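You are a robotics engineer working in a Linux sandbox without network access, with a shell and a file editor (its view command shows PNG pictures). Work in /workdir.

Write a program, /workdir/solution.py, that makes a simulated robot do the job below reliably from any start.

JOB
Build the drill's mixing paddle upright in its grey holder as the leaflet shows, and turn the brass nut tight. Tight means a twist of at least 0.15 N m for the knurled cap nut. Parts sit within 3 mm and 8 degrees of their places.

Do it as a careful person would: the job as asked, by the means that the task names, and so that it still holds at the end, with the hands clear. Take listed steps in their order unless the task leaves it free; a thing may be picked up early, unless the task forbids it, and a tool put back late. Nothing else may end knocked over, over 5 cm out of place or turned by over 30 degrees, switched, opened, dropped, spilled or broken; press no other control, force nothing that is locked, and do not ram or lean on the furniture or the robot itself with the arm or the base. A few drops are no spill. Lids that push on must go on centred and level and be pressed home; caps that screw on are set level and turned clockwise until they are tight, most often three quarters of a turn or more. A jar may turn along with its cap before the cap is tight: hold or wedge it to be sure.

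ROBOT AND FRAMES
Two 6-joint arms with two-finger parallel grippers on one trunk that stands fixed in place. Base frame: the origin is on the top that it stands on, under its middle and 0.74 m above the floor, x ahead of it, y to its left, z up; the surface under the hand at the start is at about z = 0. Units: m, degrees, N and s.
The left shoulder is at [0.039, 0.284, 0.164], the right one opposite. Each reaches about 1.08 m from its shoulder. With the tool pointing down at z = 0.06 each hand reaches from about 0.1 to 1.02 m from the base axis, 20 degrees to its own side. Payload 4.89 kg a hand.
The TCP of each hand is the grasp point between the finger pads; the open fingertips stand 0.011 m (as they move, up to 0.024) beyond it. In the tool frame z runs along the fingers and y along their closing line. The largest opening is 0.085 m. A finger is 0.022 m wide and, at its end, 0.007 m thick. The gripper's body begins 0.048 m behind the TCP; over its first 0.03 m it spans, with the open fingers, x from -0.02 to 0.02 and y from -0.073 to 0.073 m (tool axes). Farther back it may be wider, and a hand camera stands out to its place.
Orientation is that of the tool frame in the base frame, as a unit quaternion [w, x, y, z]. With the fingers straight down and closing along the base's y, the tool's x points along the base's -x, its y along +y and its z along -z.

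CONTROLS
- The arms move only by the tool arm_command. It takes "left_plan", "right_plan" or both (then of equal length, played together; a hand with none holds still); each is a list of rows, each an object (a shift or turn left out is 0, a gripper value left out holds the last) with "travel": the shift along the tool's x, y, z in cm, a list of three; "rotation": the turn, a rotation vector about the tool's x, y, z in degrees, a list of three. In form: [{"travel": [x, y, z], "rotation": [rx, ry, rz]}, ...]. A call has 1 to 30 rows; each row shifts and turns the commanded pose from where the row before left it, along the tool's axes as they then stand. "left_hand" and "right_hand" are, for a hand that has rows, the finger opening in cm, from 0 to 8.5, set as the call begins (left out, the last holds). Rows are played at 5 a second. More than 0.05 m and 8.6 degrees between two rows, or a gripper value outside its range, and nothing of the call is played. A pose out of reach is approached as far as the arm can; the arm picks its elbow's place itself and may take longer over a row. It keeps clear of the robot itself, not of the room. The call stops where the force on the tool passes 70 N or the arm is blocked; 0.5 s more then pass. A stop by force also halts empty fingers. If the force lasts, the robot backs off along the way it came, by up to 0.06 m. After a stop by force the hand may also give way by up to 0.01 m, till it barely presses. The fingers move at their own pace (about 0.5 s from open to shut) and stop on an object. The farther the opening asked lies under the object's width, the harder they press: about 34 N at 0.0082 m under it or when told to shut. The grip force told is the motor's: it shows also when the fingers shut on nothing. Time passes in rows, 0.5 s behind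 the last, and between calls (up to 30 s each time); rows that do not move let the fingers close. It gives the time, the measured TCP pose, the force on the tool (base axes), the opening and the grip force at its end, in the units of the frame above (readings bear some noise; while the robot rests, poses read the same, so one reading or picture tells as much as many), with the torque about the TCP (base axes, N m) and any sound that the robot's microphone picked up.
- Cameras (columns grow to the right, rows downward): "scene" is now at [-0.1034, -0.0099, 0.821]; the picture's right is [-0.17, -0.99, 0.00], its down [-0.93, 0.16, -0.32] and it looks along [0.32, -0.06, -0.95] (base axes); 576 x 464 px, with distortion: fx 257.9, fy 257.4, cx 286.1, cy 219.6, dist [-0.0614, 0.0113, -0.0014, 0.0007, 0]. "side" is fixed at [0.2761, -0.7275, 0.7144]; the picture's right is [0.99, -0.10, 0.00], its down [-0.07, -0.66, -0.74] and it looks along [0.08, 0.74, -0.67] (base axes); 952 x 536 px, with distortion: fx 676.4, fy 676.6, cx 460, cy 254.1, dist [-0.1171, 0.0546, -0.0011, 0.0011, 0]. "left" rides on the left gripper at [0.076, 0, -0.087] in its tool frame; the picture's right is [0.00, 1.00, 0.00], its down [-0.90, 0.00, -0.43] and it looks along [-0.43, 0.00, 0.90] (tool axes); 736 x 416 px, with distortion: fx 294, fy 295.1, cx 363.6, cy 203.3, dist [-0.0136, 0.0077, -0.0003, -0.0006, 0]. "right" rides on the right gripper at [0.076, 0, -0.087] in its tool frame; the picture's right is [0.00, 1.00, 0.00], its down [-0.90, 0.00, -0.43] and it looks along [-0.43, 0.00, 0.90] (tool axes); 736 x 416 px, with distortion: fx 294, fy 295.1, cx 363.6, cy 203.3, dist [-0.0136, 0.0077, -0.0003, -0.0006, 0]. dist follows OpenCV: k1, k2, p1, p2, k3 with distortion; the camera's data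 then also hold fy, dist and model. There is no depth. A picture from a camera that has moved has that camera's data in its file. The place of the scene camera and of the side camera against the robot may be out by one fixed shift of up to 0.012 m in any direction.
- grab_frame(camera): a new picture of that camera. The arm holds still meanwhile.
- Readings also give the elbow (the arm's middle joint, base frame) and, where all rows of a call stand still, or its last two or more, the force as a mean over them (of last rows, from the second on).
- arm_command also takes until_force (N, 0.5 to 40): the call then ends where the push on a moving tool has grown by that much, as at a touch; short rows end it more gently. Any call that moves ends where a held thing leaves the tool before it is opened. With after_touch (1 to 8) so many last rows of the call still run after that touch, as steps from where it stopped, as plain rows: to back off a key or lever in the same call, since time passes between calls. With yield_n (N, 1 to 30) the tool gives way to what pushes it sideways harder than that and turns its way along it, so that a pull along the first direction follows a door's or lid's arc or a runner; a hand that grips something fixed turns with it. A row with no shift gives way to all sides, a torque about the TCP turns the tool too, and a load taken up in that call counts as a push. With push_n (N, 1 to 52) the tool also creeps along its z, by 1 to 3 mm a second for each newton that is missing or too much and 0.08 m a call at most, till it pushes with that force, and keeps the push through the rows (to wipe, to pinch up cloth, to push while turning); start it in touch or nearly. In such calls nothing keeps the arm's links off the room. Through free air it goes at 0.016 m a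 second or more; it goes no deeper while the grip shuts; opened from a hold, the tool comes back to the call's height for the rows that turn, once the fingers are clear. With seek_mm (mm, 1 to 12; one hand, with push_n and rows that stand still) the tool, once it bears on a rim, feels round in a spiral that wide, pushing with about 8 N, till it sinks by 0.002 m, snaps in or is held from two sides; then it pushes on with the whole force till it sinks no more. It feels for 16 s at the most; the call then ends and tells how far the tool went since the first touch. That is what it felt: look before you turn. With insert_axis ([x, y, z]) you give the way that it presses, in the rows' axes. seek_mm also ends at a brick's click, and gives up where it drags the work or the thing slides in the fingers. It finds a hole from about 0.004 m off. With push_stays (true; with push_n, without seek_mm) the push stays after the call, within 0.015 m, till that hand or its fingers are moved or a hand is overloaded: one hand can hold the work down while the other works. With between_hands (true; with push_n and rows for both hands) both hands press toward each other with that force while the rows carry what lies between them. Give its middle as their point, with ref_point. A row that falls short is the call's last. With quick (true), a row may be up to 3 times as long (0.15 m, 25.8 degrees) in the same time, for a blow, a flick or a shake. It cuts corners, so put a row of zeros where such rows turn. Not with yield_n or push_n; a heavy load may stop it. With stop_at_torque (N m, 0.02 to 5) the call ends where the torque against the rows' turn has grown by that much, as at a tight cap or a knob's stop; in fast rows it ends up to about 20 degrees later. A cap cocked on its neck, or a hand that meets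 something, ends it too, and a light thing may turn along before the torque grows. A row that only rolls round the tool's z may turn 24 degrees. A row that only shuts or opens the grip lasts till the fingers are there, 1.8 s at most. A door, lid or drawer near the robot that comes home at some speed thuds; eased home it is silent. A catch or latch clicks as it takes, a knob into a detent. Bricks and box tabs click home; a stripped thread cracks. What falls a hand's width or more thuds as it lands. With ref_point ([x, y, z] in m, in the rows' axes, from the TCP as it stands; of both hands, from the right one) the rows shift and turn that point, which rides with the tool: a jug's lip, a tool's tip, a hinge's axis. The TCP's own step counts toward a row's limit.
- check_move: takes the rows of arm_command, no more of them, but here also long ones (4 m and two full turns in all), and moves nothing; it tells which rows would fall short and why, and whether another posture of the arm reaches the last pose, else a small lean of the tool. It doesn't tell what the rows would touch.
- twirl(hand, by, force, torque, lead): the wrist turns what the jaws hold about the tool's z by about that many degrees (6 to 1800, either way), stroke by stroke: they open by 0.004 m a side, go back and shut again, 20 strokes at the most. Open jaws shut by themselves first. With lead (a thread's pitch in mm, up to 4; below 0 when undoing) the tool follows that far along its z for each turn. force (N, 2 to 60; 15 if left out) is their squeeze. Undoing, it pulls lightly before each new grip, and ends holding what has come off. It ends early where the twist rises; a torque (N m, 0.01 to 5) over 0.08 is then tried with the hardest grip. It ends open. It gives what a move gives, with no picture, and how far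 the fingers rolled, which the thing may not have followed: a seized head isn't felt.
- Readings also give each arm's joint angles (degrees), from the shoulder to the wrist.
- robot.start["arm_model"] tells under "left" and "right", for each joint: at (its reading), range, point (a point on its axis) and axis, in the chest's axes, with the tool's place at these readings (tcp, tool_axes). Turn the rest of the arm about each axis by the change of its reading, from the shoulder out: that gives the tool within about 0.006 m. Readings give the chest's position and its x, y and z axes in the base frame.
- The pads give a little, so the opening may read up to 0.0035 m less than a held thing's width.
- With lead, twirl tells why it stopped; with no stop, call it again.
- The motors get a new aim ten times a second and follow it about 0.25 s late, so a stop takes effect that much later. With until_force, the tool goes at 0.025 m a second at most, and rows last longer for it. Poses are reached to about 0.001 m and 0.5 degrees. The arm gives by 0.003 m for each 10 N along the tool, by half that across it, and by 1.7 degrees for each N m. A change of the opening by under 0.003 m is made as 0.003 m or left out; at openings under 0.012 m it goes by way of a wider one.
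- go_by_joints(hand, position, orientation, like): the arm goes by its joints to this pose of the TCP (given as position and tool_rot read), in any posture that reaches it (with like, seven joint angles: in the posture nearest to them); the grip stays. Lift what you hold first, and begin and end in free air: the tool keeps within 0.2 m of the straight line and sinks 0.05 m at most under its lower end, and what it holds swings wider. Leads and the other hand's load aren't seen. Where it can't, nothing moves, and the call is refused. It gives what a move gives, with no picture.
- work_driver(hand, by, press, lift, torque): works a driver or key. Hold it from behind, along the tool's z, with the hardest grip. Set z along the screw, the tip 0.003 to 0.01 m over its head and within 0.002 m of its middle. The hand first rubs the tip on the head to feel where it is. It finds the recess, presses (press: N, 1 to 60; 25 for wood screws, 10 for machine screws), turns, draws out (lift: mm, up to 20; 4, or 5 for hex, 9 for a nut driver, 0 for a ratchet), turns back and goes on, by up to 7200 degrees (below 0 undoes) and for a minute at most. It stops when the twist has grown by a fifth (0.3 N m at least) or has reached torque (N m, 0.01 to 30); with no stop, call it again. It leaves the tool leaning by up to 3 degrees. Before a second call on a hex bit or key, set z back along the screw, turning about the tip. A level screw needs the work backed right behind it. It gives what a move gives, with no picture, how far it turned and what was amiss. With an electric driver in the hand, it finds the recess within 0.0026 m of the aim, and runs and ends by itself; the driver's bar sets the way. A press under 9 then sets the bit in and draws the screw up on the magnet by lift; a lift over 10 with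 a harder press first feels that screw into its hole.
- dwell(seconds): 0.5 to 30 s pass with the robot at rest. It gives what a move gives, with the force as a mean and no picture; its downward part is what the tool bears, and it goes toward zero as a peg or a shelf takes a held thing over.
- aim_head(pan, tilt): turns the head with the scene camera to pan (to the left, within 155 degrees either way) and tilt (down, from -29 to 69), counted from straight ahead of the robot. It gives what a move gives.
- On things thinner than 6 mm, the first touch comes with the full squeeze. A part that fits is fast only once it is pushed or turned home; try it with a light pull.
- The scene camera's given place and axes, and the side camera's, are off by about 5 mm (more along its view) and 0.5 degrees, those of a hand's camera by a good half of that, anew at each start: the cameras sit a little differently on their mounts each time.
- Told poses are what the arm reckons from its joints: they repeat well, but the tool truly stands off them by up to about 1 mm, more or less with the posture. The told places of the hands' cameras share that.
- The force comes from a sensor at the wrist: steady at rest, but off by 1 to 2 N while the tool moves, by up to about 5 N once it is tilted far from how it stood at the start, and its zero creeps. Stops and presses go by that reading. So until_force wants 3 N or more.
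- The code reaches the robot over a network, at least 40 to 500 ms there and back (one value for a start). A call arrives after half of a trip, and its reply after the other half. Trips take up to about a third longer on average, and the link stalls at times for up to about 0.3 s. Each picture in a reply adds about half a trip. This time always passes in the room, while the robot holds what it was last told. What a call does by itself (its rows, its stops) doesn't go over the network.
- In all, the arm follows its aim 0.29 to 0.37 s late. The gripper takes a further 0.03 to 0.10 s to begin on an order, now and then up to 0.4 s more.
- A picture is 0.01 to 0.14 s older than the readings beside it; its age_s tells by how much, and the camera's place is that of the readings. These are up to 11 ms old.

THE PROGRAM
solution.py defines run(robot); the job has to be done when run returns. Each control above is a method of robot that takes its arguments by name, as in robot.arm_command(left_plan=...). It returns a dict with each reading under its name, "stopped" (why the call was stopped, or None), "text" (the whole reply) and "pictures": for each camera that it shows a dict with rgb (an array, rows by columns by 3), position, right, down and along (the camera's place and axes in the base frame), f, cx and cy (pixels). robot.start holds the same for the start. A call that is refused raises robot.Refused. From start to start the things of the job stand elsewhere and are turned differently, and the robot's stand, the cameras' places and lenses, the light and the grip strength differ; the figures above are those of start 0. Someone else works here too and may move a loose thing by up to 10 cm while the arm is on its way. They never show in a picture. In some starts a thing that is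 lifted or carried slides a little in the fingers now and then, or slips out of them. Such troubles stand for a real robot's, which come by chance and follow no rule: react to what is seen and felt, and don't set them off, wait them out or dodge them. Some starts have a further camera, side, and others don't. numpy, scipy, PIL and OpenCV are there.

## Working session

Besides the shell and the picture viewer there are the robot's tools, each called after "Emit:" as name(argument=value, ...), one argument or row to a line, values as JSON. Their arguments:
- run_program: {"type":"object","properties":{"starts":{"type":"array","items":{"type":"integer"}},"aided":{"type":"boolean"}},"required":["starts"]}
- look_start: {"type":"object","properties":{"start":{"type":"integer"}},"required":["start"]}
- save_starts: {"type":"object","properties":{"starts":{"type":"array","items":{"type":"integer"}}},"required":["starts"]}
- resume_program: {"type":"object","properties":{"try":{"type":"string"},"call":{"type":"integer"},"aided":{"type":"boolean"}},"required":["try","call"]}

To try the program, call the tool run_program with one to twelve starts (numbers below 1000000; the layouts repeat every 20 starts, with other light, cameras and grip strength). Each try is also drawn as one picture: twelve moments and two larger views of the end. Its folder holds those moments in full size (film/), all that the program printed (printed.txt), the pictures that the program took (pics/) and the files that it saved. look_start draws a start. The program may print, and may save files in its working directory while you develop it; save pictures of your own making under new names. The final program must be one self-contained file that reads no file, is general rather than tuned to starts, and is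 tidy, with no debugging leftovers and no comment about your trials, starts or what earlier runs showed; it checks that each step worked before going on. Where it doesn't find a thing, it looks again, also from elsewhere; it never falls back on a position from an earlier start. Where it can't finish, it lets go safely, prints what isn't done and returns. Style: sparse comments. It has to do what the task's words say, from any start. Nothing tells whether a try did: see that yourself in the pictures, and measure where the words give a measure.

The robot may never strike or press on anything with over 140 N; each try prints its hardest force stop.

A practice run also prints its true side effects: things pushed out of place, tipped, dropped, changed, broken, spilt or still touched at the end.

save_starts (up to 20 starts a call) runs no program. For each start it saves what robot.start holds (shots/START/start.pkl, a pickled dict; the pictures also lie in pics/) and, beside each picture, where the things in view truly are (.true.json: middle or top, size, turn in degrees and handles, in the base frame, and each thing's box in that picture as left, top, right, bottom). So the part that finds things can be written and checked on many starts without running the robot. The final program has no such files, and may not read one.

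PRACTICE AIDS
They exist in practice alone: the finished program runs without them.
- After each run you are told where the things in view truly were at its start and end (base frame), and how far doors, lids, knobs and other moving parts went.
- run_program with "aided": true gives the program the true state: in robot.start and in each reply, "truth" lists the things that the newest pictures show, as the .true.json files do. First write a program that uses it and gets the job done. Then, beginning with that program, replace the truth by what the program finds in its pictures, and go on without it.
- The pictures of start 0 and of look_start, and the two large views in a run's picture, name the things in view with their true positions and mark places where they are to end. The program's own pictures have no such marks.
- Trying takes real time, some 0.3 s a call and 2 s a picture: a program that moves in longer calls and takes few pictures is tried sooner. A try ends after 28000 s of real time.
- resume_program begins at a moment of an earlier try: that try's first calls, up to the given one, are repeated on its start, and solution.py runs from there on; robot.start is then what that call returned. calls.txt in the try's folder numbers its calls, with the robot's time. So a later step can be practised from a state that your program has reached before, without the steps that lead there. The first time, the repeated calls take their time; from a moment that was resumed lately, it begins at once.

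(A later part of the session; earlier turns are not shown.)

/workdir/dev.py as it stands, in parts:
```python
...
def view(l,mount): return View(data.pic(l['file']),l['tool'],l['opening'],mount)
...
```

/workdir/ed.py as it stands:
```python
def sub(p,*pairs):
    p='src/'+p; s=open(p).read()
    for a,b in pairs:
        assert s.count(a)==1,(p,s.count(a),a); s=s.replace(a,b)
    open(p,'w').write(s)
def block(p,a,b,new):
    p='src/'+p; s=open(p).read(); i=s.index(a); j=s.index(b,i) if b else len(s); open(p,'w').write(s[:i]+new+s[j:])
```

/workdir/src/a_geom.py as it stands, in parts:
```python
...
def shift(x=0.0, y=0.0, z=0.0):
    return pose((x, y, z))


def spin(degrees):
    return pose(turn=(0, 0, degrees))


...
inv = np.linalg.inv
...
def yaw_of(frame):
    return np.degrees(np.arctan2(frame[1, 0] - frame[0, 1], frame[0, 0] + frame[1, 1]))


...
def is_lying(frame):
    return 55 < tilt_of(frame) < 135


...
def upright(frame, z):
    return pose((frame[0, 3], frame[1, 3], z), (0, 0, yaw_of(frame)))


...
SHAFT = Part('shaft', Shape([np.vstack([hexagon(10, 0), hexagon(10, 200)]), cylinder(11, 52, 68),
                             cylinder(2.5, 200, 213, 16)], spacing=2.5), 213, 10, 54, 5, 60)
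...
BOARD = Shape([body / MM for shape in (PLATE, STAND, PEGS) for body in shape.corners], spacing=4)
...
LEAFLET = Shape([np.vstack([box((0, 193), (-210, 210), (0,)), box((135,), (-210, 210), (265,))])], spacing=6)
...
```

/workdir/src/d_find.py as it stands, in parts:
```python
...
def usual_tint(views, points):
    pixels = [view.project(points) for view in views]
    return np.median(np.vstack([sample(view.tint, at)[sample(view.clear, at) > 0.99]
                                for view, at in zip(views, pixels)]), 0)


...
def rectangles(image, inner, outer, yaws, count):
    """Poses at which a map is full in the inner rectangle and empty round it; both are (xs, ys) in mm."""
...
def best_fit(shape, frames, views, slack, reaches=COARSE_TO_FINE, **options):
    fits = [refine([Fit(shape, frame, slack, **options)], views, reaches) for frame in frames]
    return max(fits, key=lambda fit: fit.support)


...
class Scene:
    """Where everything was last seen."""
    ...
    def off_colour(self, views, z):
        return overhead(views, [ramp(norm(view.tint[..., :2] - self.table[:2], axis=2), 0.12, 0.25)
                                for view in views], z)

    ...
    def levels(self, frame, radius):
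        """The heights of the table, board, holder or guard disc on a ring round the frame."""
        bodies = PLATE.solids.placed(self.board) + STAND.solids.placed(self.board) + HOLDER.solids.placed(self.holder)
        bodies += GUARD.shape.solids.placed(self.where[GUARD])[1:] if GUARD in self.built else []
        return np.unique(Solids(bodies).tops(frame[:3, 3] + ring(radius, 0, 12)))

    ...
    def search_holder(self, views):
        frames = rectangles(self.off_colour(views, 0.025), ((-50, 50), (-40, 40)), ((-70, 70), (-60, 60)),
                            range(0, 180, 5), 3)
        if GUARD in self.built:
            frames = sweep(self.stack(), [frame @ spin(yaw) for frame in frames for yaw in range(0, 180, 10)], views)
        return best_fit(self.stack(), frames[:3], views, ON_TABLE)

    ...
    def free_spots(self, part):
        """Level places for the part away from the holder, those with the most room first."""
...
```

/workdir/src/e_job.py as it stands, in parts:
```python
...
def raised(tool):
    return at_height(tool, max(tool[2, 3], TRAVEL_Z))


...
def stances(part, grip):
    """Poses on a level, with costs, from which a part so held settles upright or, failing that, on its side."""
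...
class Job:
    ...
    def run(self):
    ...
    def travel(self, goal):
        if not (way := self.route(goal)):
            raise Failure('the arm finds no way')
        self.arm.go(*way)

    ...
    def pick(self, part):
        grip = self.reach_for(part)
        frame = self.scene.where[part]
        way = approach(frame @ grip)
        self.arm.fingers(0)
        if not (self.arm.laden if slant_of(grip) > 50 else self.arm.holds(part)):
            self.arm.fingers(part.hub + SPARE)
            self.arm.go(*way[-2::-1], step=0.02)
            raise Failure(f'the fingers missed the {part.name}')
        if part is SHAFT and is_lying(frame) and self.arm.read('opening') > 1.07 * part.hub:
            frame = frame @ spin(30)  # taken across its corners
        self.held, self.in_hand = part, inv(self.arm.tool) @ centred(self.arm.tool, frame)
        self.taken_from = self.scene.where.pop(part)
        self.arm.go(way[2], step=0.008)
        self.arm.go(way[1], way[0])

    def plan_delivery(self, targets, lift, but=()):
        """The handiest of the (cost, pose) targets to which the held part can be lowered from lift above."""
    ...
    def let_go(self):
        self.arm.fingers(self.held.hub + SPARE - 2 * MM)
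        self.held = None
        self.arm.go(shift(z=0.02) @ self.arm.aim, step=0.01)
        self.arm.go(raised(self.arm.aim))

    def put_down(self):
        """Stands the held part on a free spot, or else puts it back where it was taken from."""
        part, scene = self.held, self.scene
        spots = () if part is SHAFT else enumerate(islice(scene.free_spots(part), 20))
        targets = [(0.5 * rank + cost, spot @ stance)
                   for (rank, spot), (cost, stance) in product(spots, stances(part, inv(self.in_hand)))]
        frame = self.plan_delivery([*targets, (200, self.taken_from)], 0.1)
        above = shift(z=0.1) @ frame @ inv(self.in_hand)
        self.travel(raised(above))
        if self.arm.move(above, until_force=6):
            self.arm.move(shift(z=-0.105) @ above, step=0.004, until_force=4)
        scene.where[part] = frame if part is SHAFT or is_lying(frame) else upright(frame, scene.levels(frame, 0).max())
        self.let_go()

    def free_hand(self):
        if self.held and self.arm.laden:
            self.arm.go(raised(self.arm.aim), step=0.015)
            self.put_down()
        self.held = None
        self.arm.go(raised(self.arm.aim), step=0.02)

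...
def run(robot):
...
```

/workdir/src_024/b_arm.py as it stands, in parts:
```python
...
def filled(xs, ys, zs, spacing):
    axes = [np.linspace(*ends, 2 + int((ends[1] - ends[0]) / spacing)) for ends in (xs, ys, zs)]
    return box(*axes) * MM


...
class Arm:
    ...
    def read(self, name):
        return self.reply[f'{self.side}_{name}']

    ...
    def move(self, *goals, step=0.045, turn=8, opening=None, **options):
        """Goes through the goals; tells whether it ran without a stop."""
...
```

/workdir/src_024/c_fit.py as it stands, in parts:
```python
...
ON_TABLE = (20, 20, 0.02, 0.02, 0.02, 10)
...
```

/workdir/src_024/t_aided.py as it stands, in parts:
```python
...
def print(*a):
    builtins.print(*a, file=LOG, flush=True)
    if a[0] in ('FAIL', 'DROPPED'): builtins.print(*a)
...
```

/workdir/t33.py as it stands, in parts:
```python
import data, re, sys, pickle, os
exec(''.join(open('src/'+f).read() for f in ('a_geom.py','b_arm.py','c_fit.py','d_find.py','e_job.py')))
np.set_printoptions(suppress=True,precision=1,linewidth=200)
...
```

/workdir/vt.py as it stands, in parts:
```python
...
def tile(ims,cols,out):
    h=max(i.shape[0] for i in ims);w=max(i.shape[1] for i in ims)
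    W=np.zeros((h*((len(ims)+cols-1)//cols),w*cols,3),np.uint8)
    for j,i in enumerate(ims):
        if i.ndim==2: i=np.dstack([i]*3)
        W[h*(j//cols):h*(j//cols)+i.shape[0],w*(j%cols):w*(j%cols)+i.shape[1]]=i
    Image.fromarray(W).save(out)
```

```bash
cd /workdir && f() { sed -n '/^DROP/,$p' runs/026_start$1/log.txt | grep -v "look\|'right_hand': 8.5" | cut -c1-175 | head -$2; echo; }; f 7 70 | sed 's/ M \[.*\] op/ op/'
```

```text
DROP shaft from c [197.4  51.2 224.1] yaw 90.3 tilt 0.2 holder [197.6 -61. ]
PRINT shaft: forced drop; trying again
   #36 t64   [197.3  52.2 300.1] tilt 0.3 yaw 60.3 F [-0.2, 0.2, 0.0] op 0.0 
fit_built shaft False | true c [189. 178.  17.] yaw 5.0 tilt 92
fit_built shaft False | true c [189. 178.  17.] yaw 5.0 tilt 92
search shaft fallen True c [188.8 178.7  17.3] yaw -174.4 tilt 92.4 | true c [189. 178.  17.] yaw 5.0 tilt 92
plan_pick == shaft lean 88 z 104.8
   #63 t117  {'right_hand': 2.6} [196.2 136.3 300.6] tilt 3.6 yaw -45.7 F [-0.1, 0.0, 0.0] op 0.0261 
   #64 t120  {'right_hand': 2.6} [189.  180.6 300.3] tilt 4.2 yaw -84.3 F [-0.4, -0.3, 0.3] op 0.0261 
track shaft True c [189.6 179.9  17.3] yaw -174.6 tilt 92.4 | true c [189. 178.  17.] yaw 5.0 tilt 92
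   #66 t122   [190.4 182.6  93.5] tilt 4.3 yaw -84.8 F [-0.6, 0.3, 0.4] op 0.0261 
track shaft True c [189.9 179.9  17.3] yaw -174.4 tilt 92.4 | true c [189. 178.  17.] yaw 5.0 tilt 92
   #68 t126  {'until_force': 6} [189.8 178.3  35.2] tilt 4.5 yaw -84.3 F [-0.1, 0.2, 0.7] op 0.0261 
   #69 t128  {'right_hand': 0} [189.6 178.2  35.3] tilt 4.5 yaw -84.4 F [-1.0, -0.3, 0.8] op 0.0113 
   #70 t130   [189.3 177.9  52.6] tilt 4.5 yaw -84.3 F [-0.5, 0.1, -1.9] op 0.0109 
   #71 t132   [189.3 181.  300.6] tilt 4.2 yaw -84.3 F [-0.2, 0.4, -1.5] op 0.0109 
   #74 t138   [212.7 -69.7 165.2] tilt 87.7 yaw -29.2 F [2.2, -0.2, -1.9] op 0.0109 
  held support 0.39 slid shift [-4.6 -1.1  1.8] turn [-0.2  0.2 -0. ]
check_grip c [194.7 -60.7 162.8] yaw -89.6 tilt 0.3 | true c [197. -61. 166.] yaw 75.0 tilt 0
   #76 t140   [215.2 -70.4 160.3] tilt 87.7 yaw -29.2 F [1.6, 0.1, -1.9] op 0.0109 
   #77 t142   [215.8 -69.6 160.7] tilt 87.7 yaw -29.1 F [1.5, -0.3, -2.0] op 0.0109 
   #78 t144  {'until_force': 4} [216.2 -69.6 143. ] tilt 87.3 yaw -29.3 F [1.6, 0.0, 0.6] op 0.0109 stopped in row 7 (right hand): the force on the tool c
   #79 t161  {'push_n': 10, 'seek_mm': 4} [217.8 -70.8 139.6] tilt 89.2 yaw -29.6 F [0.7, 2.5, 4.8] op 0.0101 the right tool went since the first touch: [
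   #80 t163  {'until_force': 4} [217.6 -70.7 139.6] tilt 89.0 yaw -29.9 F [0.7, 1.1, 0.5] op 0.0101 stopped in row 2 (right hand): the force on the tool c
   #81 t180  {'push_n': 10, 'seek_mm': 4} [214.4 -72.  139.5] tilt 88.1 yaw -26.7 F [8.8, 3.7, 10.2] op 0.0105 the right tool went since the first touch:
   #82 t182  {'until_force': 4} [214.  -71.7 139.2] tilt 88.3 yaw -26.3 F [3.2, 3.4, 0.9] op 0.0101 stopped in row 2 (right hand): the force on the tool c
   #83 t183   [212.4 -72.  170.7] tilt 88.6 yaw -27.0 F [1.3, -0.3, -2.2] op 0.0101 
  held support 0.33 slid shift [-8.1 -1.1  3.2] turn [-0.5  0.3 -0. ]
check_grip c [189.8 -63.4 160.6] yaw -86.4 tilt 1.8 | true c [197. -65. 173.] yaw 65.0 tilt 2
   #85 t185   [219.7 -70.8 169.5] tilt 87.1 yaw -29.6 F [1.2, -0.4, -2.5] op 0.0101 
   #86 t188  {'until_force': 4} [219.5 -70.9 141.7] tilt 87.2 yaw -29.6 F [1.6, 0.0, 0.4] op 0.0101 stopped in row 9 (right hand): the force on the tool c
   #87 t206  {'push_n': 10, 'seek_mm': 4} [220.3 -70.1 141.2] tilt 87.2 yaw -30.3 F [0.9, -1.1, 5.1] op 0.0101 the right tool went since the first touch: 
   #88 t207  {'until_force': 4} [220.1 -70.4 141.3] tilt 87.1 yaw -30.1 F [1.7, -0.1, 1.1] op 0.0101 stopped in row 2 (right hand): the force on the tool
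   #89 t225  {'push_n': 10, 'seek_mm': 4} [220.6 -70.6 141.1] tilt 87.4 yaw -30.3 F [-0.1, 0.3, 5.0] op 0.0101 the right tool went since the first touch: 
   #90 t226  {'until_force': 4} [220.7 -70.6 141.2] tilt 87.3 yaw -30.1 F [1.0, 0.6, 0.8] op 0.0101 stopped in row 2 (right hand): the force on the tool c
   #91 t228   [221.6 -70.6 179.4] tilt 87.0 yaw -29.7 F [1.5, 0.1, -2.3] op 0.0101 
  held support 0.31 slid shift [0.4 0.1 4.3] turn [ 1.3 -0.6  0. ]
check_grip c [198.4 -59.7 168.8] yaw -89.6 tilt 1.4 | true c [207. -62. 181.] yaw 61.0 tilt 0
   #93 t230   [221.9 -69.5 168.3] tilt 88.4 yaw -23.7 F [1.6, -0.4, -1.6] op 0.0101 
   #94 t231   [222.  -69.4 168.6] tilt 88.6 yaw -23.6 F [1.5, -0.5, -1.8] op 0.0101 
   #95 t233  {'until_force': 4} [221.6 -69.6 140.9] tilt 88.6 yaw -23.7 F [1.5, 0.5, 0.8] op 0.0101 stopped in row 9 (right hand): the force on the tool 
   #96 t251  {'push_n': 10, 'seek_mm': 4} [221.3 -69.2 140.7] tilt 88.4 yaw -24.7 F [2.9, -0.6, 5.4] op 0.0101 the right tool went since the first touch: [
   #97 t252  {'until_force': 4} [221.5 -69.4 140.7] tilt 88.5 yaw -24.3 F [1.8, -0.3, 1.3] op 0.0101 stopped in row 2 (right hand): the force on the tool
   #98 t270  {'push_n': 10, 'seek_mm': 4} [221.2 -68.4 140.6] tilt 88.1 yaw -24.7 F [2.3, -2.2, 5.8] op 0.0101 the right tool went since the first touch:
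   #99 t271  {'until_force': 4} [221.2 -68.7 140.5] tilt 88.4 yaw -24.0 F [1.2, 0.0, 0.5] op 0.0101 stopped in row 2 (right hand): the force on the tool c
   #100 t273   [220.9 -68.5 178.1] tilt 88.5 yaw -23.5 F [1.4, -0.6, -2.2] op 0.0101 
  held support 0.33 steady shift [ 0.  -0.1  0.1] turn [ 0.2 -0.1 -0. ]
check_grip c [196.7 -60.3 168.1] yaw -83.4 tilt 0.3 | true c [205. -62. 181.] yaw 67.0 tilt 0
   #102 t275   [220.1 -74.  168.5] tilt 88.6 yaw -35.3 F [1.4, 0.1, -2.2] op 0.0101 
   #103 t278  {'until_force': 4} [220.2 -74.3 140.4] tilt 88.6 yaw -35.3 F [1.2, 0.2, 0.9] op 0.0101 stopped in row 10 (right hand): the force on the too
   #104 t296  {'push_n': 10, 'seek_mm': 4} [220.3 -73.  140.3] tilt 88.8 yaw -35.9 F [0.7, -0.4, 5.7] op 0.0101 the right tool went since the first touch:
   #105 t297  {'until_force': 4} [220.2 -73.  140.3] tilt 88.8 yaw -35.9 F [2.0, -0.1, 0.6] op 0.0101 stopped in row 2 (right hand): the force on the tool
   #106 t314  {'push_n': 10, 'seek_mm': 4} [220.1 -74.1 139.8] tilt 89.1 yaw -34.8 F [0.6, 2.3, 6.1] op 0.0101 the right tool went since the first touch: 
   #107 t316  {'until_force': 4} [220.  -74.3 139.8] tilt 88.9 yaw -34.9 F [0.7, 0.9, 1.1] op 0.0101 stopped in row 2 (right hand): the force on the tool 
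   #108 t317   [220.5 -74.1 178.6] tilt 88.4 yaw -35.4 F [1.1, -0.1, -2.4] op 0.0101 
  held support 0.35 slid shift [-0.6 -0.1  3.6] turn [ 0.9 -0.6 -0. ]
check_grip c [197.3 -60.2 167.9] yaw -95.8 tilt 1.4 | true c [207. -64. 182.] yaw 55.0 tilt 0
   #110 t320   [224.5 -67.6 167.8] tilt 89.9 yaw -17.6 F [1.0, -0.4, -2.2] op 0.0101 
   #111 t321   [224.5 -66.2 168.5] tilt 89.8 yaw -17.7 F [1.2, -0.4, -2.4] op 0.0101 
   #112 t322   [223.8 -66.5 168.2] tilt 90.0 yaw -16.9 F [1.1, -0.3, -2.2] op 0.0101 
   #113 t325  {'until_force': 4} [223.9 -67.  139.4] tilt 90.0 yaw -17.1 F [1.3, 0.0, 0.1] op 0.0101 stopped in row 10 (right hand): the force on the tool
   #114 t343  {'push_n': 10, 'seek_mm': 4} [223.9 -66.5 139.2] tilt 90.1 yaw -17.9 F [0.8, -1.2, 4.7] op 0.0101 the right tool went since the first touch
   #115 t344  {'until_force': 4} [224.  -66.5 139.1] tilt 90.1 yaw -17.9 F [1.3, -0.2, 0.3] op 0.0101 stopped in row 2 (right hand): the force on the tool
   #116 t361  {'push_n': 10, 'seek_mm': 4} [224.8 -66.5 139.1] tilt 90.1 yaw -17.8 F [-0.4, 1.6, 3.9] op 0.0101 the right tool went since the first touch:
   #117 t363  {'until_force': 4} [224.9 -66.7 139.1] tilt 90.1 yaw -17.8 F [1.0, 0.8, 0.5] op 0.0101 stopped in row 2 (right hand): the force on the tool 
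   #118 t364   [224.6 -66.5 178.3] tilt 90.0 yaw -17.2 F [1.4, 0.1, -3.0] op 0.0101 
  held support 0.37 steady shift [-0.2 -0.3  0.2] turn [ 0.4 -0.2 -0. ]
check_grip c [198.6 -60.8 168.2] yaw -77.5 tilt 0.3 | true c [209. -62. 182.] yaw 73.0 tilt 0
   #120 t367   [220.3 -76.8 167.9] tilt 90.0 yaw -41.1 F [1.5, 0.2, -1.8] op 0.0101 
   #121 t368   [218.8 -76.9 169.1] tilt 90.5 yaw -41.6 F [1.2, 0.0, -1.9] op 0.0101 
```

```bash
cd /workdir && cat > e9.py <<'EOF'
from ed import *
sub('e_job.py',("""        self.taken_from = self.scene.where.pop(part)
""","""        self.taken_from = self.scene.where.pop(part), way
"""))
block('e_job.py','    def put_down(','    def free_hand','''    def put_down(self):
        """Stands the held part on a free spot, or else puts it back the way it was taken."""
        part, scene = self.held, self.scene
        frame, way = self.taken_from
        spots = () if part is SHAFT else enumerate(islice(scene.free_spots(part), 20))
        targets = [(0.5 * rank + cost, spot @ stance)
                   for (rank, spot), (cost, stance) in product(spots, stances(part, inv(self.in_hand)))]
        with suppress(Failure):
            frame = self.plan_delivery(targets, 0.1)
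            tool = frame @ inv(self.in_hand)
            way = [raised(tool), shift(z=-0.005) @ tool]
            frame = frame if is_lying(frame) else upright(frame, scene.levels(frame, 0).max())
        self.travel(way[0])
        self.arm.move(*way[1:], step=0.004, until_force=4)
        scene.where[part] = frame
        self.let_go()

''')
EOF
python3 e9.py; sed -n '/^def grips/,/^def rough/p' src/e_job.py; sed -n '/def build_in/,/def check_grip/p' src/e_job.py
```

```text
def grips(part, frame):
    """Tool poses in the part's frame, with costs: the fingers close across the hub and may lean about that line."""
    ends = [np.eye(4)] + [shift(z=part.height) @ DOWN] * (part in SPACERS)
    headings = range(30, 360, 60) if part is SHAFT else range(0, 360, 10)
    leans, depths = range(-48, 49, 8), [(0, part.bite, 8), (14, 0.7 * part.bite, 8), (10, part.bite + 6 * MM, 0)]
    if is_lying(frame):
        leans, depths = range(-88, 89, 8), [(0, part.bite, 5), (8, 0.7 * part.bite, 5), (20, part.bite, 2)]
    if is_lying(frame) and part is SHAFT:
        depths = [(abs(bite - 100) / 3 - 3 * reach, bite * MM, reach)
                  for bite, reach in product(range(50, 141, 10), (3, 6))]
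    for end, heading, lean, (cost, bite, reach) in product(ends, headings, leans, depths):
        level = part.height - bite + (reach * np.cos(np.radians(lean)) + 11 * abs(np.sin(np.radians(lean)))) * MM
        grip = spin(heading) @ shift(z=level) @ pitch(lean) @ DOWN @ shift(z=reach * MM - FINGERTIP)
        slant = slant_of(frame @ end @ grip)
        if slant < 52 and (reach or lean):
            camera_below = lean < -48
            yield cost + 0.5 * abs(lean) + 0.3 * slant + 30 * camera_below, (end, grip)


def rough_grips(part, frame):
    def build_in(self, part):
        for tries_left in range(6, -1, -1):
            try:
                self.pick(part)
                return self.thread(part)
            except Failure as failure:
                if not tries_left:
                    raise
                print(f'{part.name}: {failure}; trying again')
                self.free_hand()
                if part not in self.scene.where and self.seated(part):
                    return

    def check_grip(self, part, view):
```

```bash
cd /workdir && cat > e9.py <<'EOF'
from ed import *
sub('e_job.py',("""        if part is SHAFT and is_lying(frame) and self.arm.read('opening') > 1.07 * part.hub:
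            frame = frame @ spin(30)  # taken across its corners
""",""),("abs(bite - 100) / 3","abs(bite - 60) / 3"))
EOF
python3 e9.py; ./mk.sh src/t_dev.py
```

```text
1416 solution.py
```

Emit:
run_program(
  starts=[33,34,35,38,39,40,41,42,43,44,45,46],
)

```text
start 33: the program ran to its end; ended at 475 s after 236 calls; force stops 0; side effects: none; picture: runs/027_start33/film.png
truly, at the start (base frame, m): paddle holder middle [0.161, -0.178, 0.019], turned -9.0 degrees; paddle shaft middle [0.225, -0.03, 0.114], turned -90.0 degrees; splash guard middle [0.165, 0.178, 0.019], turned -90.0 degrees; long spacer middle [0.243, 0.012, 0.031], turned 133.0 degrees; six-blade turbine middle [0.054, 0.257, 0.012], turned -166.0 degrees; short spacer middle [0.165, 0.045, 0.018], turned -90.0 degrees; three-blade propeller middle [0.105, 0.077, 0.02], turned -70.0 degrees; knurled cap nut middle [0.155, -0.024, 0.017], turned -81.0 degrees; paddle leaflet middle [0.41, 0.053, 0.133], turned -88.0 degrees
truly, at the end (base frame, m): paddle holder middle [0.161, -0.178, 0.019], turned -9.0 degrees; paddle shaft middle [0.161, -0.178, 0.111], turned -68.0 degrees; splash guard middle [0.161, -0.178, 0.084], turned -78.0 degrees; long spacer middle [0.161, -0.178, 0.118], turned 90.0 degrees; six-blade turbine middle [0.161, -0.178, 0.152], turned 171.0 degrees; short spacer middle [0.161, -0.178, 0.174], turned -96.0 degrees; three-blade propeller middle [0.159, -0.18, 0.196], turned -128.0 degrees; knurled cap nut middle [0.161, -0.178, 0.218], turned -78.0 degrees; paddle leaflet middle [0.41, 0.053, 0.133], turned -88.0 degrees; paddle parts board middle [0.17, 0.075, 0.02], turned -90.0 degrees
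The paddle is built and its nut is tight.

start 34: the program ran to its end; ended at 439 s after 234 calls; force stops 0; side effects: none; picture: runs/027_start34/film.png
truly, at the start (base frame, m): paddle holder middle [0.224, -0.19, 0.019], turned -28.0 degrees; paddle shaft middle [0.225, -0.03, 0.114], turned -90.0 degrees; splash guard middle [0.24, 0.139, 0.019], turned 20.0 degrees; long spacer middle [0.264, 0.017, 0.031], turned -162.0 degrees; six-blade turbine middle [0.074, 0.169, 0.02], turned -78.0 degrees; short spacer middle [0.158, -0.005, 0.018], turned -166.0 degrees; three-blade propeller middle [0.095, 0.077, 0.02], turned -94.0 degrees; knurled cap nut middle [0.151, -0.058, 0.017], turned -118.0 degrees; paddle leaflet middle [0.459, 0.029, 0.133], turned -94.0 degrees
truly, at the end (base frame, m): paddle holder middle [0.224, -0.19, 0.019], turned -28.0 degrees; paddle shaft middle [0.224, -0.19, 0.111], turned -87.0 degrees; splash guard middle [0.224, -0.189, 0.084], turned 31.0 degrees; long spacer middle [0.224, -0.19, 0.118], turned -167.0 degrees; six-blade turbine middle [0.224, -0.19, 0.152], turned -89.0 degrees; short spacer middle [0.223, -0.19, 0.174], turned 179.0 degrees; three-blade propeller middle [0.221, -0.192, 0.196], turned -148.0 degrees; knurled cap nut middle [0.224, -0.19, 0.218], turned -122.0 degrees; paddle leaflet middle [0.459, 0.029, 0.133], turned -94.0 degrees; paddle parts board middle [0.17, 0.075, 0.02], turned -90.0 degrees
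The paddle is built and its nut is tight.

start 35: the program ran to its end; ended at 65 s after 40 calls; force stops 0; side effects: none; picture: runs/027_start35/film.png
truly, at the start (base frame, m): paddle holder middle [0.224, -0.261, 0.019], turned 167.0 degrees; paddle shaft middle [0.225, -0.08, 0.114], turned -90.0 degrees; splash guard middle [0.26, 0.154, 0.019], turned -90.0 degrees; long spacer middle [0.315, -0.036, 0.023], turned 92.0 degrees; six-blade turbine middle [0.122, 0.215, 0.012], turned -131.0 degrees; short spacer middle [0.167, -0.025, 0.018], turned -149.0 degrees; three-blade propeller middle [0.104, 0.013, 0.02], turned -176.0 degrees; knurled cap nut middle [0.086, -0.174, 0.009], turned 126.0 degrees; paddle leaflet middle [0.458, -0.026, 0.133], turned -85.0 degrees
truly, at the end (base frame, m): paddle holder middle [0.224, -0.261, 0.019], turned 167.0 degrees; paddle shaft middle [0.225, -0.08, 0.114], turned -90.0 degrees; splash guard middle [0.26, 0.154, 0.019], turned -90.0 degrees; long spacer middle [0.315, -0.036, 0.023], turned 92.0 degrees; six-blade turbine middle [0.122, 0.215, 0.012], turned -131.0 degrees; short spacer middle [0.167, -0.025, 0.018], turned -149.0 degrees; three-blade propeller middle [0.104, 0.013, 0.02], turned -176.0 degrees; knurled cap nut middle [0.086, -0.174, 0.009], turned 126.0 degrees; paddle leaflet middle [0.458, -0.026, 0.133], turned -85.0 degrees; paddle parts board middle [0.17, 0.025, 0.02], turned -90.0 degrees
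Stopped: the board, the leaflet or the holder was not found. Not done: shaft, splash guard, long spacer, turbine, short spacer, propeller, cap nut, tightening the nut

start 38: the program ran to its end; ended at 462 s after 234 calls; force stops 0; side effects: none; picture: runs/027_start38/film.png
truly, at the start (base frame, m): paddle holder middle [0.215, -0.172, 0.019], turned -12.0 degrees; paddle shaft middle [0.225, -0.03, 0.114], turned -90.0 degrees; splash guard middle [0.226, 0.217, 0.019], turned -156.0 degrees; long spacer middle [0.242, 0.007, 0.031], turned -171.0 degrees; six-blade turbine middle [0.078, 0.178, 0.02], turned -23.0 degrees; short spacer middle [0.071, -0.137, 0.01], turned -81.0 degrees; three-blade propeller middle [0.105, 0.077, 0.02], turned -70.0 degrees; knurled cap nut middle [0.176, -0.002, 0.017], turned 29.0 degrees; paddle leaflet middle [0.452, 0.04, 0.133], turned -78.0 degrees
truly, at the end (base frame, m): paddle holder middle [0.215, -0.172, 0.019], turned -12.0 degrees; paddle shaft middle [0.215, -0.172, 0.111], turned -72.0 degrees; splash guard middle [0.215, -0.172, 0.084], turned -154.0 degrees; long spacer middle [0.215, -0.172, 0.118], turned 164.0 degrees; six-blade turbine middle [0.215, -0.172, 0.152], turned -12.0 degrees; short spacer middle [0.215, -0.172, 0.174], turned -99.0 degrees; three-blade propeller middle [0.218, -0.173, 0.196], turned -12.0 degrees; knurled cap nut middle [0.215, -0.172, 0.218], turned -39.0 degrees; paddle leaflet middle [0.452, 0.04, 0.133], turned -78.0 degrees; paddle parts board middle [0.17, 0.075, 0.02], turned -90.0 degrees
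The paddle is built and its nut is tight.

start 39: the program ran to its end; ended at 545 s after 296 calls; force stops 0; side effects: none; picture: runs/027_start39/film.png
truly, at the start (base frame, m): paddle holder middle [0.175, -0.217, 0.019], turned 153.0 degrees; paddle shaft middle [0.225, -0.03, 0.114], turned -90.0 degrees; splash guard middle [0.241, 0.233, 0.017], turned -118.0 degrees; long spacer middle [0.23, 0.045, 0.031], turned -90.0 degrees; six-blade turbine middle [0.213, 0.108, 0.02], turned -102.0 degrees; short spacer middle [0.107, 0.018, 0.018], turned 142.0 degrees; three-blade propeller middle [0.111, 0.075, 0.02], turned -103.0 degrees; knurled cap nut middle [0.089, -0.055, 0.017], turned -44.0 degrees; paddle leaflet middle [0.449, 0.036, 0.133], turned -94.0 degrees
truly, at the end (base frame, m): paddle holder middle [0.175, -0.217, 0.019], turned 153.0 degrees; paddle shaft middle [0.175, -0.217, 0.111], turned -85.0 degrees; splash guard middle [0.175, -0.217, 0.084], turned -115.0 degrees; long spacer middle [0.175, -0.216, 0.118], turned -94.0 degrees; six-blade turbine middle [0.175, -0.217, 0.152], turned -89.0 degrees; short spacer middle [0.175, -0.217, 0.174], turned 147.0 degrees; three-blade propeller middle [0.175, -0.22, 0.196], turned -84.0 degrees; knurled cap nut middle [0.175, -0.217, 0.218], turned -2.0 degrees; paddle leaflet middle [0.449, 0.036, 0.133], turned -94.0 degrees; paddle parts board middle [0.17, 0.075, 0.02], turned -90.0 degrees
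cap nut: the right arm was held up: stopped in row 1 (right hand): the held thing left the tool; the commanded pose is now the measured one; trying again
The paddle is built and its nut is tight.

start 40: the program ran to its end; ended at 57 s after 40 calls; force stops 0; side effects: none; picture: runs/027_start40/film.png
truly, at the start (base frame, m): paddle holder middle [0.207, -0.211, 0.019], turned -161.0 degrees; paddle shaft middle [0.225, -0.03, 0.114], turned -90.0 degrees; splash guard middle [0.22, 0.171, 0.019], turned -151.0 degrees; long spacer middle [0.23, 0.045, 0.031], turned -90.0 degrees; six-blade turbine middle [0.084, 0.16, 0.02], turned -172.0 degrees; short spacer middle [0.129, 0.015, 0.018], turned -177.0 degrees; three-blade propeller middle [0.14, 0.065, 0.02], turned 8.0 degrees; knurled cap nut middle [0.153, -0.056, 0.017], turned 76.0 degrees; paddle leaflet middle [0.445, 0.029, 0.133], turned -90.0 degrees
truly, at the end (base frame, m): paddle holder middle [0.207, -0.211, 0.019], turned -161.0 degrees; paddle shaft middle [0.225, -0.03, 0.114], turned -90.0 degrees; splash guard middle [0.22, 0.171, 0.019], turned -151.0 degrees; long spacer middle [0.23, 0.045, 0.031], turned -90.0 degrees; six-blade turbine middle [0.084, 0.16, 0.02], turned -172.0 degrees; short spacer middle [0.129, 0.015, 0.018], turned -177.0 degrees; three-blade propeller middle [0.14, 0.065, 0.02], turned 8.0 degrees; knurled cap nut middle [0.153, -0.056, 0.017], turned 76.0 degrees; paddle leaflet middle [0.445, 0.029, 0.133], turned -90.0 degrees; paddle parts board middle [0.17, 0.075, 0.02], turned -90.0 degrees
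Stopped: the board, the leaflet or the holder was not found. Not done: shaft, splash guard, long spacer, turbine, short spacer, propeller, cap nut, tightening the nut

start 41: the program ran to its end; ended at 529 s after 241 calls; force stops 0; side effects: none; picture: runs/027_start41/film.png
truly, at the start (base frame, m): paddle holder middle [0.2, -0.211, 0.019], turned 135.0 degrees; paddle shaft middle [0.225, -0.03, 0.114], turned -90.0 degrees; splash guard middle [0.197, 0.194, 0.019], turned 135.0 degrees; long spacer middle [0.23, 0.045, 0.031], turned -90.0 degrees; six-blade turbine middle [0.075, 0.177, 0.02], turned 137.0 degrees; short spacer middle [0.166, -0.032, 0.018], turned -156.0 degrees; three-blade propeller middle [0.137, 0.069, 0.02], turned 38.0 degrees; knurled cap nut middle [0.102, -0.063, 0.017], turned -98.0 degrees; paddle leaflet middle [0.414, 0.089, 0.133], turned -89.0 degrees
truly, at the end (base frame, m): paddle holder middle [0.2, -0.211, 0.019], turned 135.0 degrees; paddle shaft middle [0.2, -0.21, 0.111], turned -105.0 degrees; splash guard middle [0.2, -0.21, 0.084], turned 131.0 degrees; long spacer middle [0.2, -0.21, 0.118], turned -89.0 degrees; six-blade turbine middle [0.2, -0.211, 0.152], turned 135.0 degrees; short spacer middle [0.2, -0.211, 0.174], turned -118.0 degrees; three-blade propeller middle [0.203, -0.21, 0.196], turned 15.0 degrees; knurled cap nut middle [0.2, -0.21, 0.218], turned -68.0 degrees; paddle parts board middle [0.17, 0.075, 0.02], turned -90.0 degrees; paddle leaflet middle [0.414, 0.089, 0.133], turned -89.0 degrees
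The paddle is built and its nut is tight.

start 42: the program ran to its end; ended at 480 s after 235 calls; force stops 0; side effects: none; picture: runs/027_start42/film.png
truly, at the start (base frame, m): paddle holder middle [0.147, -0.213, 0.019], turned 17.0 degrees; paddle shaft middle [0.225, -0.03, 0.114], turned -90.0 degrees; splash guard middle [0.21, 0.15, 0.019], turned -90.0 degrees; long spacer middle [0.26, 0.017, 0.031], turned -177.0 degrees; six-blade turbine middle [0.079, 0.264, 0.012], turned 177.0 degrees; short spacer middle [0.145, -0.015, 0.018], turned 106.0 degrees; three-blade propeller middle [0.105, 0.077, 0.02], turned -70.0 degrees; knurled cap nut middle [0.128, -0.094, 0.009], turned -45.0 degrees; paddle leaflet middle [0.452, 0.061, 0.133], turned -84.0 degrees
truly, at the end (base frame, m): paddle holder middle [0.147, -0.213, 0.019], turned 17.0 degrees; paddle shaft middle [0.147, -0.213, 0.111], turned -102.0 degrees; splash guard middle [0.147, -0.213, 0.084], turned -83.0 degrees; long spacer middle [0.147, -0.213, 0.118], turned 179.0 degrees; six-blade turbine middle [0.147, -0.213, 0.152], turned -163.0 degrees; short spacer middle [0.147, -0.213, 0.174], turned 106.0 degrees; three-blade propeller middle [0.146, -0.217, 0.196], turned -102.0 degrees; knurled cap nut middle [0.147, -0.213, 0.218], turned -38.0 degrees; paddle parts board middle [0.17, 0.075, 0.02], turned -90.0 degrees; paddle leaflet middle [0.452, 0.061, 0.133], turned -84.0 degrees
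The paddle is built and its nut is tight.

start 43: the program ran to its end; ended at 459 s after 235 calls; force stops 0; side effects: none; picture: runs/027_start43/film.png
truly, at the start (base frame, m): paddle holder middle [0.195, -0.188, 0.019], turned -91.0 degrees; paddle shaft middle [0.225, -0.03, 0.114], turned -90.0 degrees; splash guard middle [0.249, 0.231, 0.017], turned -178.0 degrees; long spacer middle [0.23, 0.045, 0.031], turned -90.0 degrees; six-blade turbine middle [0.109, 0.276, 0.012], turned -175.0 degrees; short spacer middle [0.162, -0.022, 0.018], turned 179.0 degrees; three-blade propeller middle [0.105, 0.077, 0.02], turned -70.0 degrees; knurled cap nut middle [0.079, -0.106, 0.009], turned 99.0 degrees; paddle leaflet middle [0.458, 0.088, 0.133], turned -97.0 degrees
truly, at the end (base frame, m): paddle holder middle [0.195, -0.188, 0.019], turned -91.0 degrees; paddle shaft middle [0.194, -0.188, 0.111], turned -90.0 degrees; splash guard middle [0.194, -0.187, 0.084], turned 180.0 degrees; long spacer middle [0.194, -0.188, 0.118], turned -93.0 degrees; six-blade turbine middle [0.194, -0.188, 0.152], turned 149.0 degrees; short spacer middle [0.194, -0.188, 0.174], turned -152.0 degrees; three-blade propeller middle [0.194, -0.191, 0.196], turned -90.0 degrees; knurled cap nut middle [0.194, -0.188, 0.218], turned 110.0 degrees; paddle parts board middle [0.17, 0.075, 0.02], turned -90.0 degrees; paddle leaflet middle [0.458, 0.088, 0.133], turned -97.0 degrees
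The paddle is built and its nut is tight.

start 44: the program ran to its end; ended at 551 s after 252 calls; force stops 0; side effects: none; picture: runs/027_start44/film.png
truly, at the start (base frame, m): paddle holder middle [0.179, -0.195, 0.019], turned -72.0 degrees; paddle shaft middle [0.225, -0.03, 0.114], turned -90.0 degrees; splash guard middle [0.203, 0.212, 0.019], turned 146.0 degrees; long spacer middle [0.23, 0.045, 0.031], turned -90.0 degrees; six-blade turbine middle [0.041, 0.177, 0.012], turned -147.0 degrees; short spacer middle [0.105, 0.015, 0.018], turned -174.0 degrees; three-blade propeller middle [0.177, 0.086, 0.02], turned 104.0 degrees; knurled cap nut middle [0.171, 0.002, 0.017], turned 100.0 degrees; paddle leaflet middle [0.456, 0.052, 0.133], turned -102.0 degrees
truly, at the end (base frame, m): paddle holder middle [0.179, -0.195, 0.019], turned -72.0 degrees; paddle shaft middle [0.179, -0.195, 0.111], turned -71.0 degrees; splash guard middle [0.179, -0.195, 0.084], turned 154.0 degrees; long spacer middle [0.178, -0.195, 0.118], turned -80.0 degrees; six-blade turbine middle [0.178, -0.195, 0.152], turned -133.0 degrees; short spacer middle [0.178, -0.196, 0.174], turned -148.0 degrees; three-blade propeller middle [0.181, -0.193, 0.196], turned 49.0 degrees; knurled cap nut middle [0.179, -0.195, 0.218], turned -164.0 degrees; paddle parts board middle [0.17, 0.075, 0.02], turned -90.0 degrees; paddle leaflet middle [0.456, 0.052, 0.133], turned -102.0 degrees
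turbine: the fingers missed the turbine; trying again
The paddle is built and its nut is tight.

start 45: the program ran to its end; ended at 481 s after 237 calls; force stops 0; side effects: none; picture: runs/027_start45/film.png
truly, at the start (base frame, m): paddle holder middle [0.145, -0.183, 0.019], turned 19.0 degrees; paddle shaft middle [0.225, -0.03, 0.114], turned -90.0 degrees; splash guard middle [0.254, 0.143, 0.019], turned 93.0 degrees; long spacer middle [0.248, 0.02, 0.031], turned -54.0 degrees; six-blade turbine middle [0.066, 0.27, 0.012], turned 133.0 degrees; short spacer middle [0.111, -0.102, 0.01], turned 163.0 degrees; three-blade propeller middle [0.131, 0.07, 0.02], turned 100.0 degrees; knurled cap nut middle [0.093, 0.017, 0.017], turned -18.0 degrees; paddle leaflet middle [0.459, 0.066, 0.133], turned -97.0 degrees
truly, at the end (base frame, m): paddle holder middle [0.145, -0.183, 0.019], turned 19.0 degrees; paddle shaft middle [0.145, -0.183, 0.111], turned -100.0 degrees; splash guard middle [0.145, -0.183, 0.084], turned 98.0 degrees; long spacer middle [0.145, -0.183, 0.118], turned -70.0 degrees; six-blade turbine middle [0.145, -0.183, 0.152], turned 139.0 degrees; short spacer middle [0.145, -0.183, 0.174], turned 139.0 degrees; three-blade propeller middle [0.143, -0.181, 0.196], turned 140.0 degrees; knurled cap nut middle [0.145, -0.183, 0.218], turned 21.0 degrees; paddle parts board middle [0.17, 0.075, 0.02], turned -90.0 degrees; paddle leaflet middle [0.459, 0.066, 0.133], turned -97.0 degrees
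The paddle is built and its nut is tight.

start 46: the program ran to its end; ended at 478 s after 239 calls; force stops 0; side effects: none; picture: runs/027_start46/film.png
truly, at the start (base frame, m): paddle holder middle [0.158, -0.178, 0.019], turned -132.0 degrees; paddle shaft middle [0.225, -0.03, 0.114], turned -90.0 degrees; splash guard middle [0.253, 0.221, 0.018], turned 59.0 degrees; long spacer middle [0.256, 0.019, 0.031], turned 38.0 degrees; six-blade turbine middle [0.058, 0.154, 0.018], turned -159.0 degrees; short spacer middle [0.167, -0.021, 0.018], turned 113.0 degrees; three-blade propeller middle [0.19, 0.061, 0.02], turned -108.0 degrees; knurled cap nut middle [0.113, -0.079, 0.009], turned -130.0 degrees; paddle leaflet middle [0.442, 0.043, 0.133], turned -90.0 degrees
truly, at the end (base frame, m): paddle holder middle [0.158, -0.178, 0.019], turned -132.0 degrees; paddle shaft middle [0.158, -0.178, 0.111], turned -70.0 degrees; splash guard middle [0.158, -0.177, 0.084], turned 63.0 degrees; long spacer middle [0.158, -0.178, 0.118], turned 32.0 degrees; six-blade turbine middle [0.158, -0.178, 0.152], turned -131.0 degrees; short spacer middle [0.158, -0.178, 0.174], turned 169.0 degrees; three-blade propeller middle [0.156, -0.18, 0.196], turned -131.0 degrees; knurled cap nut middle [0.158, -0.177, 0.218], turned -170.0 degrees; paddle parts board middle [0.17, 0.075, 0.02], turned -90.0 degrees; paddle leaflet middle [0.442, 0.043, 0.133], turned -90.0 degrees
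The paddle is built and its nut is tight.
```

```bash
cd /workdir && cat > t35.py <<'EOF'
from dev import *
import sys
ims=[]
for d in sys.argv[1:]:
    L=data.run(d); m=np.eye(4); V=[view(l,m) for l in L[:6]]
    s=Scene.__new__(Scene); s.where,s.built={},[]
    s.table=usual_tint(V, filled((0, 330), (-450, 450), (0, 0), 10)); low=s.off_colour(V,0.004)
    [frame] = rectangles(low, ((-100, 100), (-140, 140)), ((-115, 115), (-155, 155)), range(0, 180, 3), 1)
    board = best_fit(BOARD, [frame, frame @ spin(180)], V, ON_TABLE)
    frames = rectangles(low, ((0, 30), (-210, 210)), ((-20, 30), (-260, 260)), range(-45, 46, 2), 1)
    leaflet = best_fit(LEAFLET, frames, V, ON_TABLE); holder=s.search_holder(V)
    print(d,'table',s.table,[(round(f.support,2),f.frame[:2,3]*1000,round(yaw_of(f.frame))) for f in (board,leaflet,holder)])
    ims+=[V[1].rgb.astype(np.uint8),V[2].rgb.astype(np.uint8),cv2.resize(np.dstack([(low*255).astype(np.uint8)]*3)[::-1,::-1],(736,416))]
tile(ims,3,'v/a.png')
EOF
python3 t35.py runs/027_start35 runs/027_start40
```

```text
runs/027_start35 table [ 0.09 -0.19  5.16] [(np.float64(0.41), array([172.36,  25.95]), 0), (np.float64(0.11), array([74.25, 17.14]), -1), (np.float64(0.46), array([ 226.82, -257.96]), 167)]
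runs/027_start40 table [ 0.11 -0.22  4.91] [(np.float64(0.22), array([169.85,  75.06]), 3), (np.float64(0.14), array([76.02, 45.53]), 1), (np.float64(0.4), array([ 213.69, -208.22]), 19)]
```

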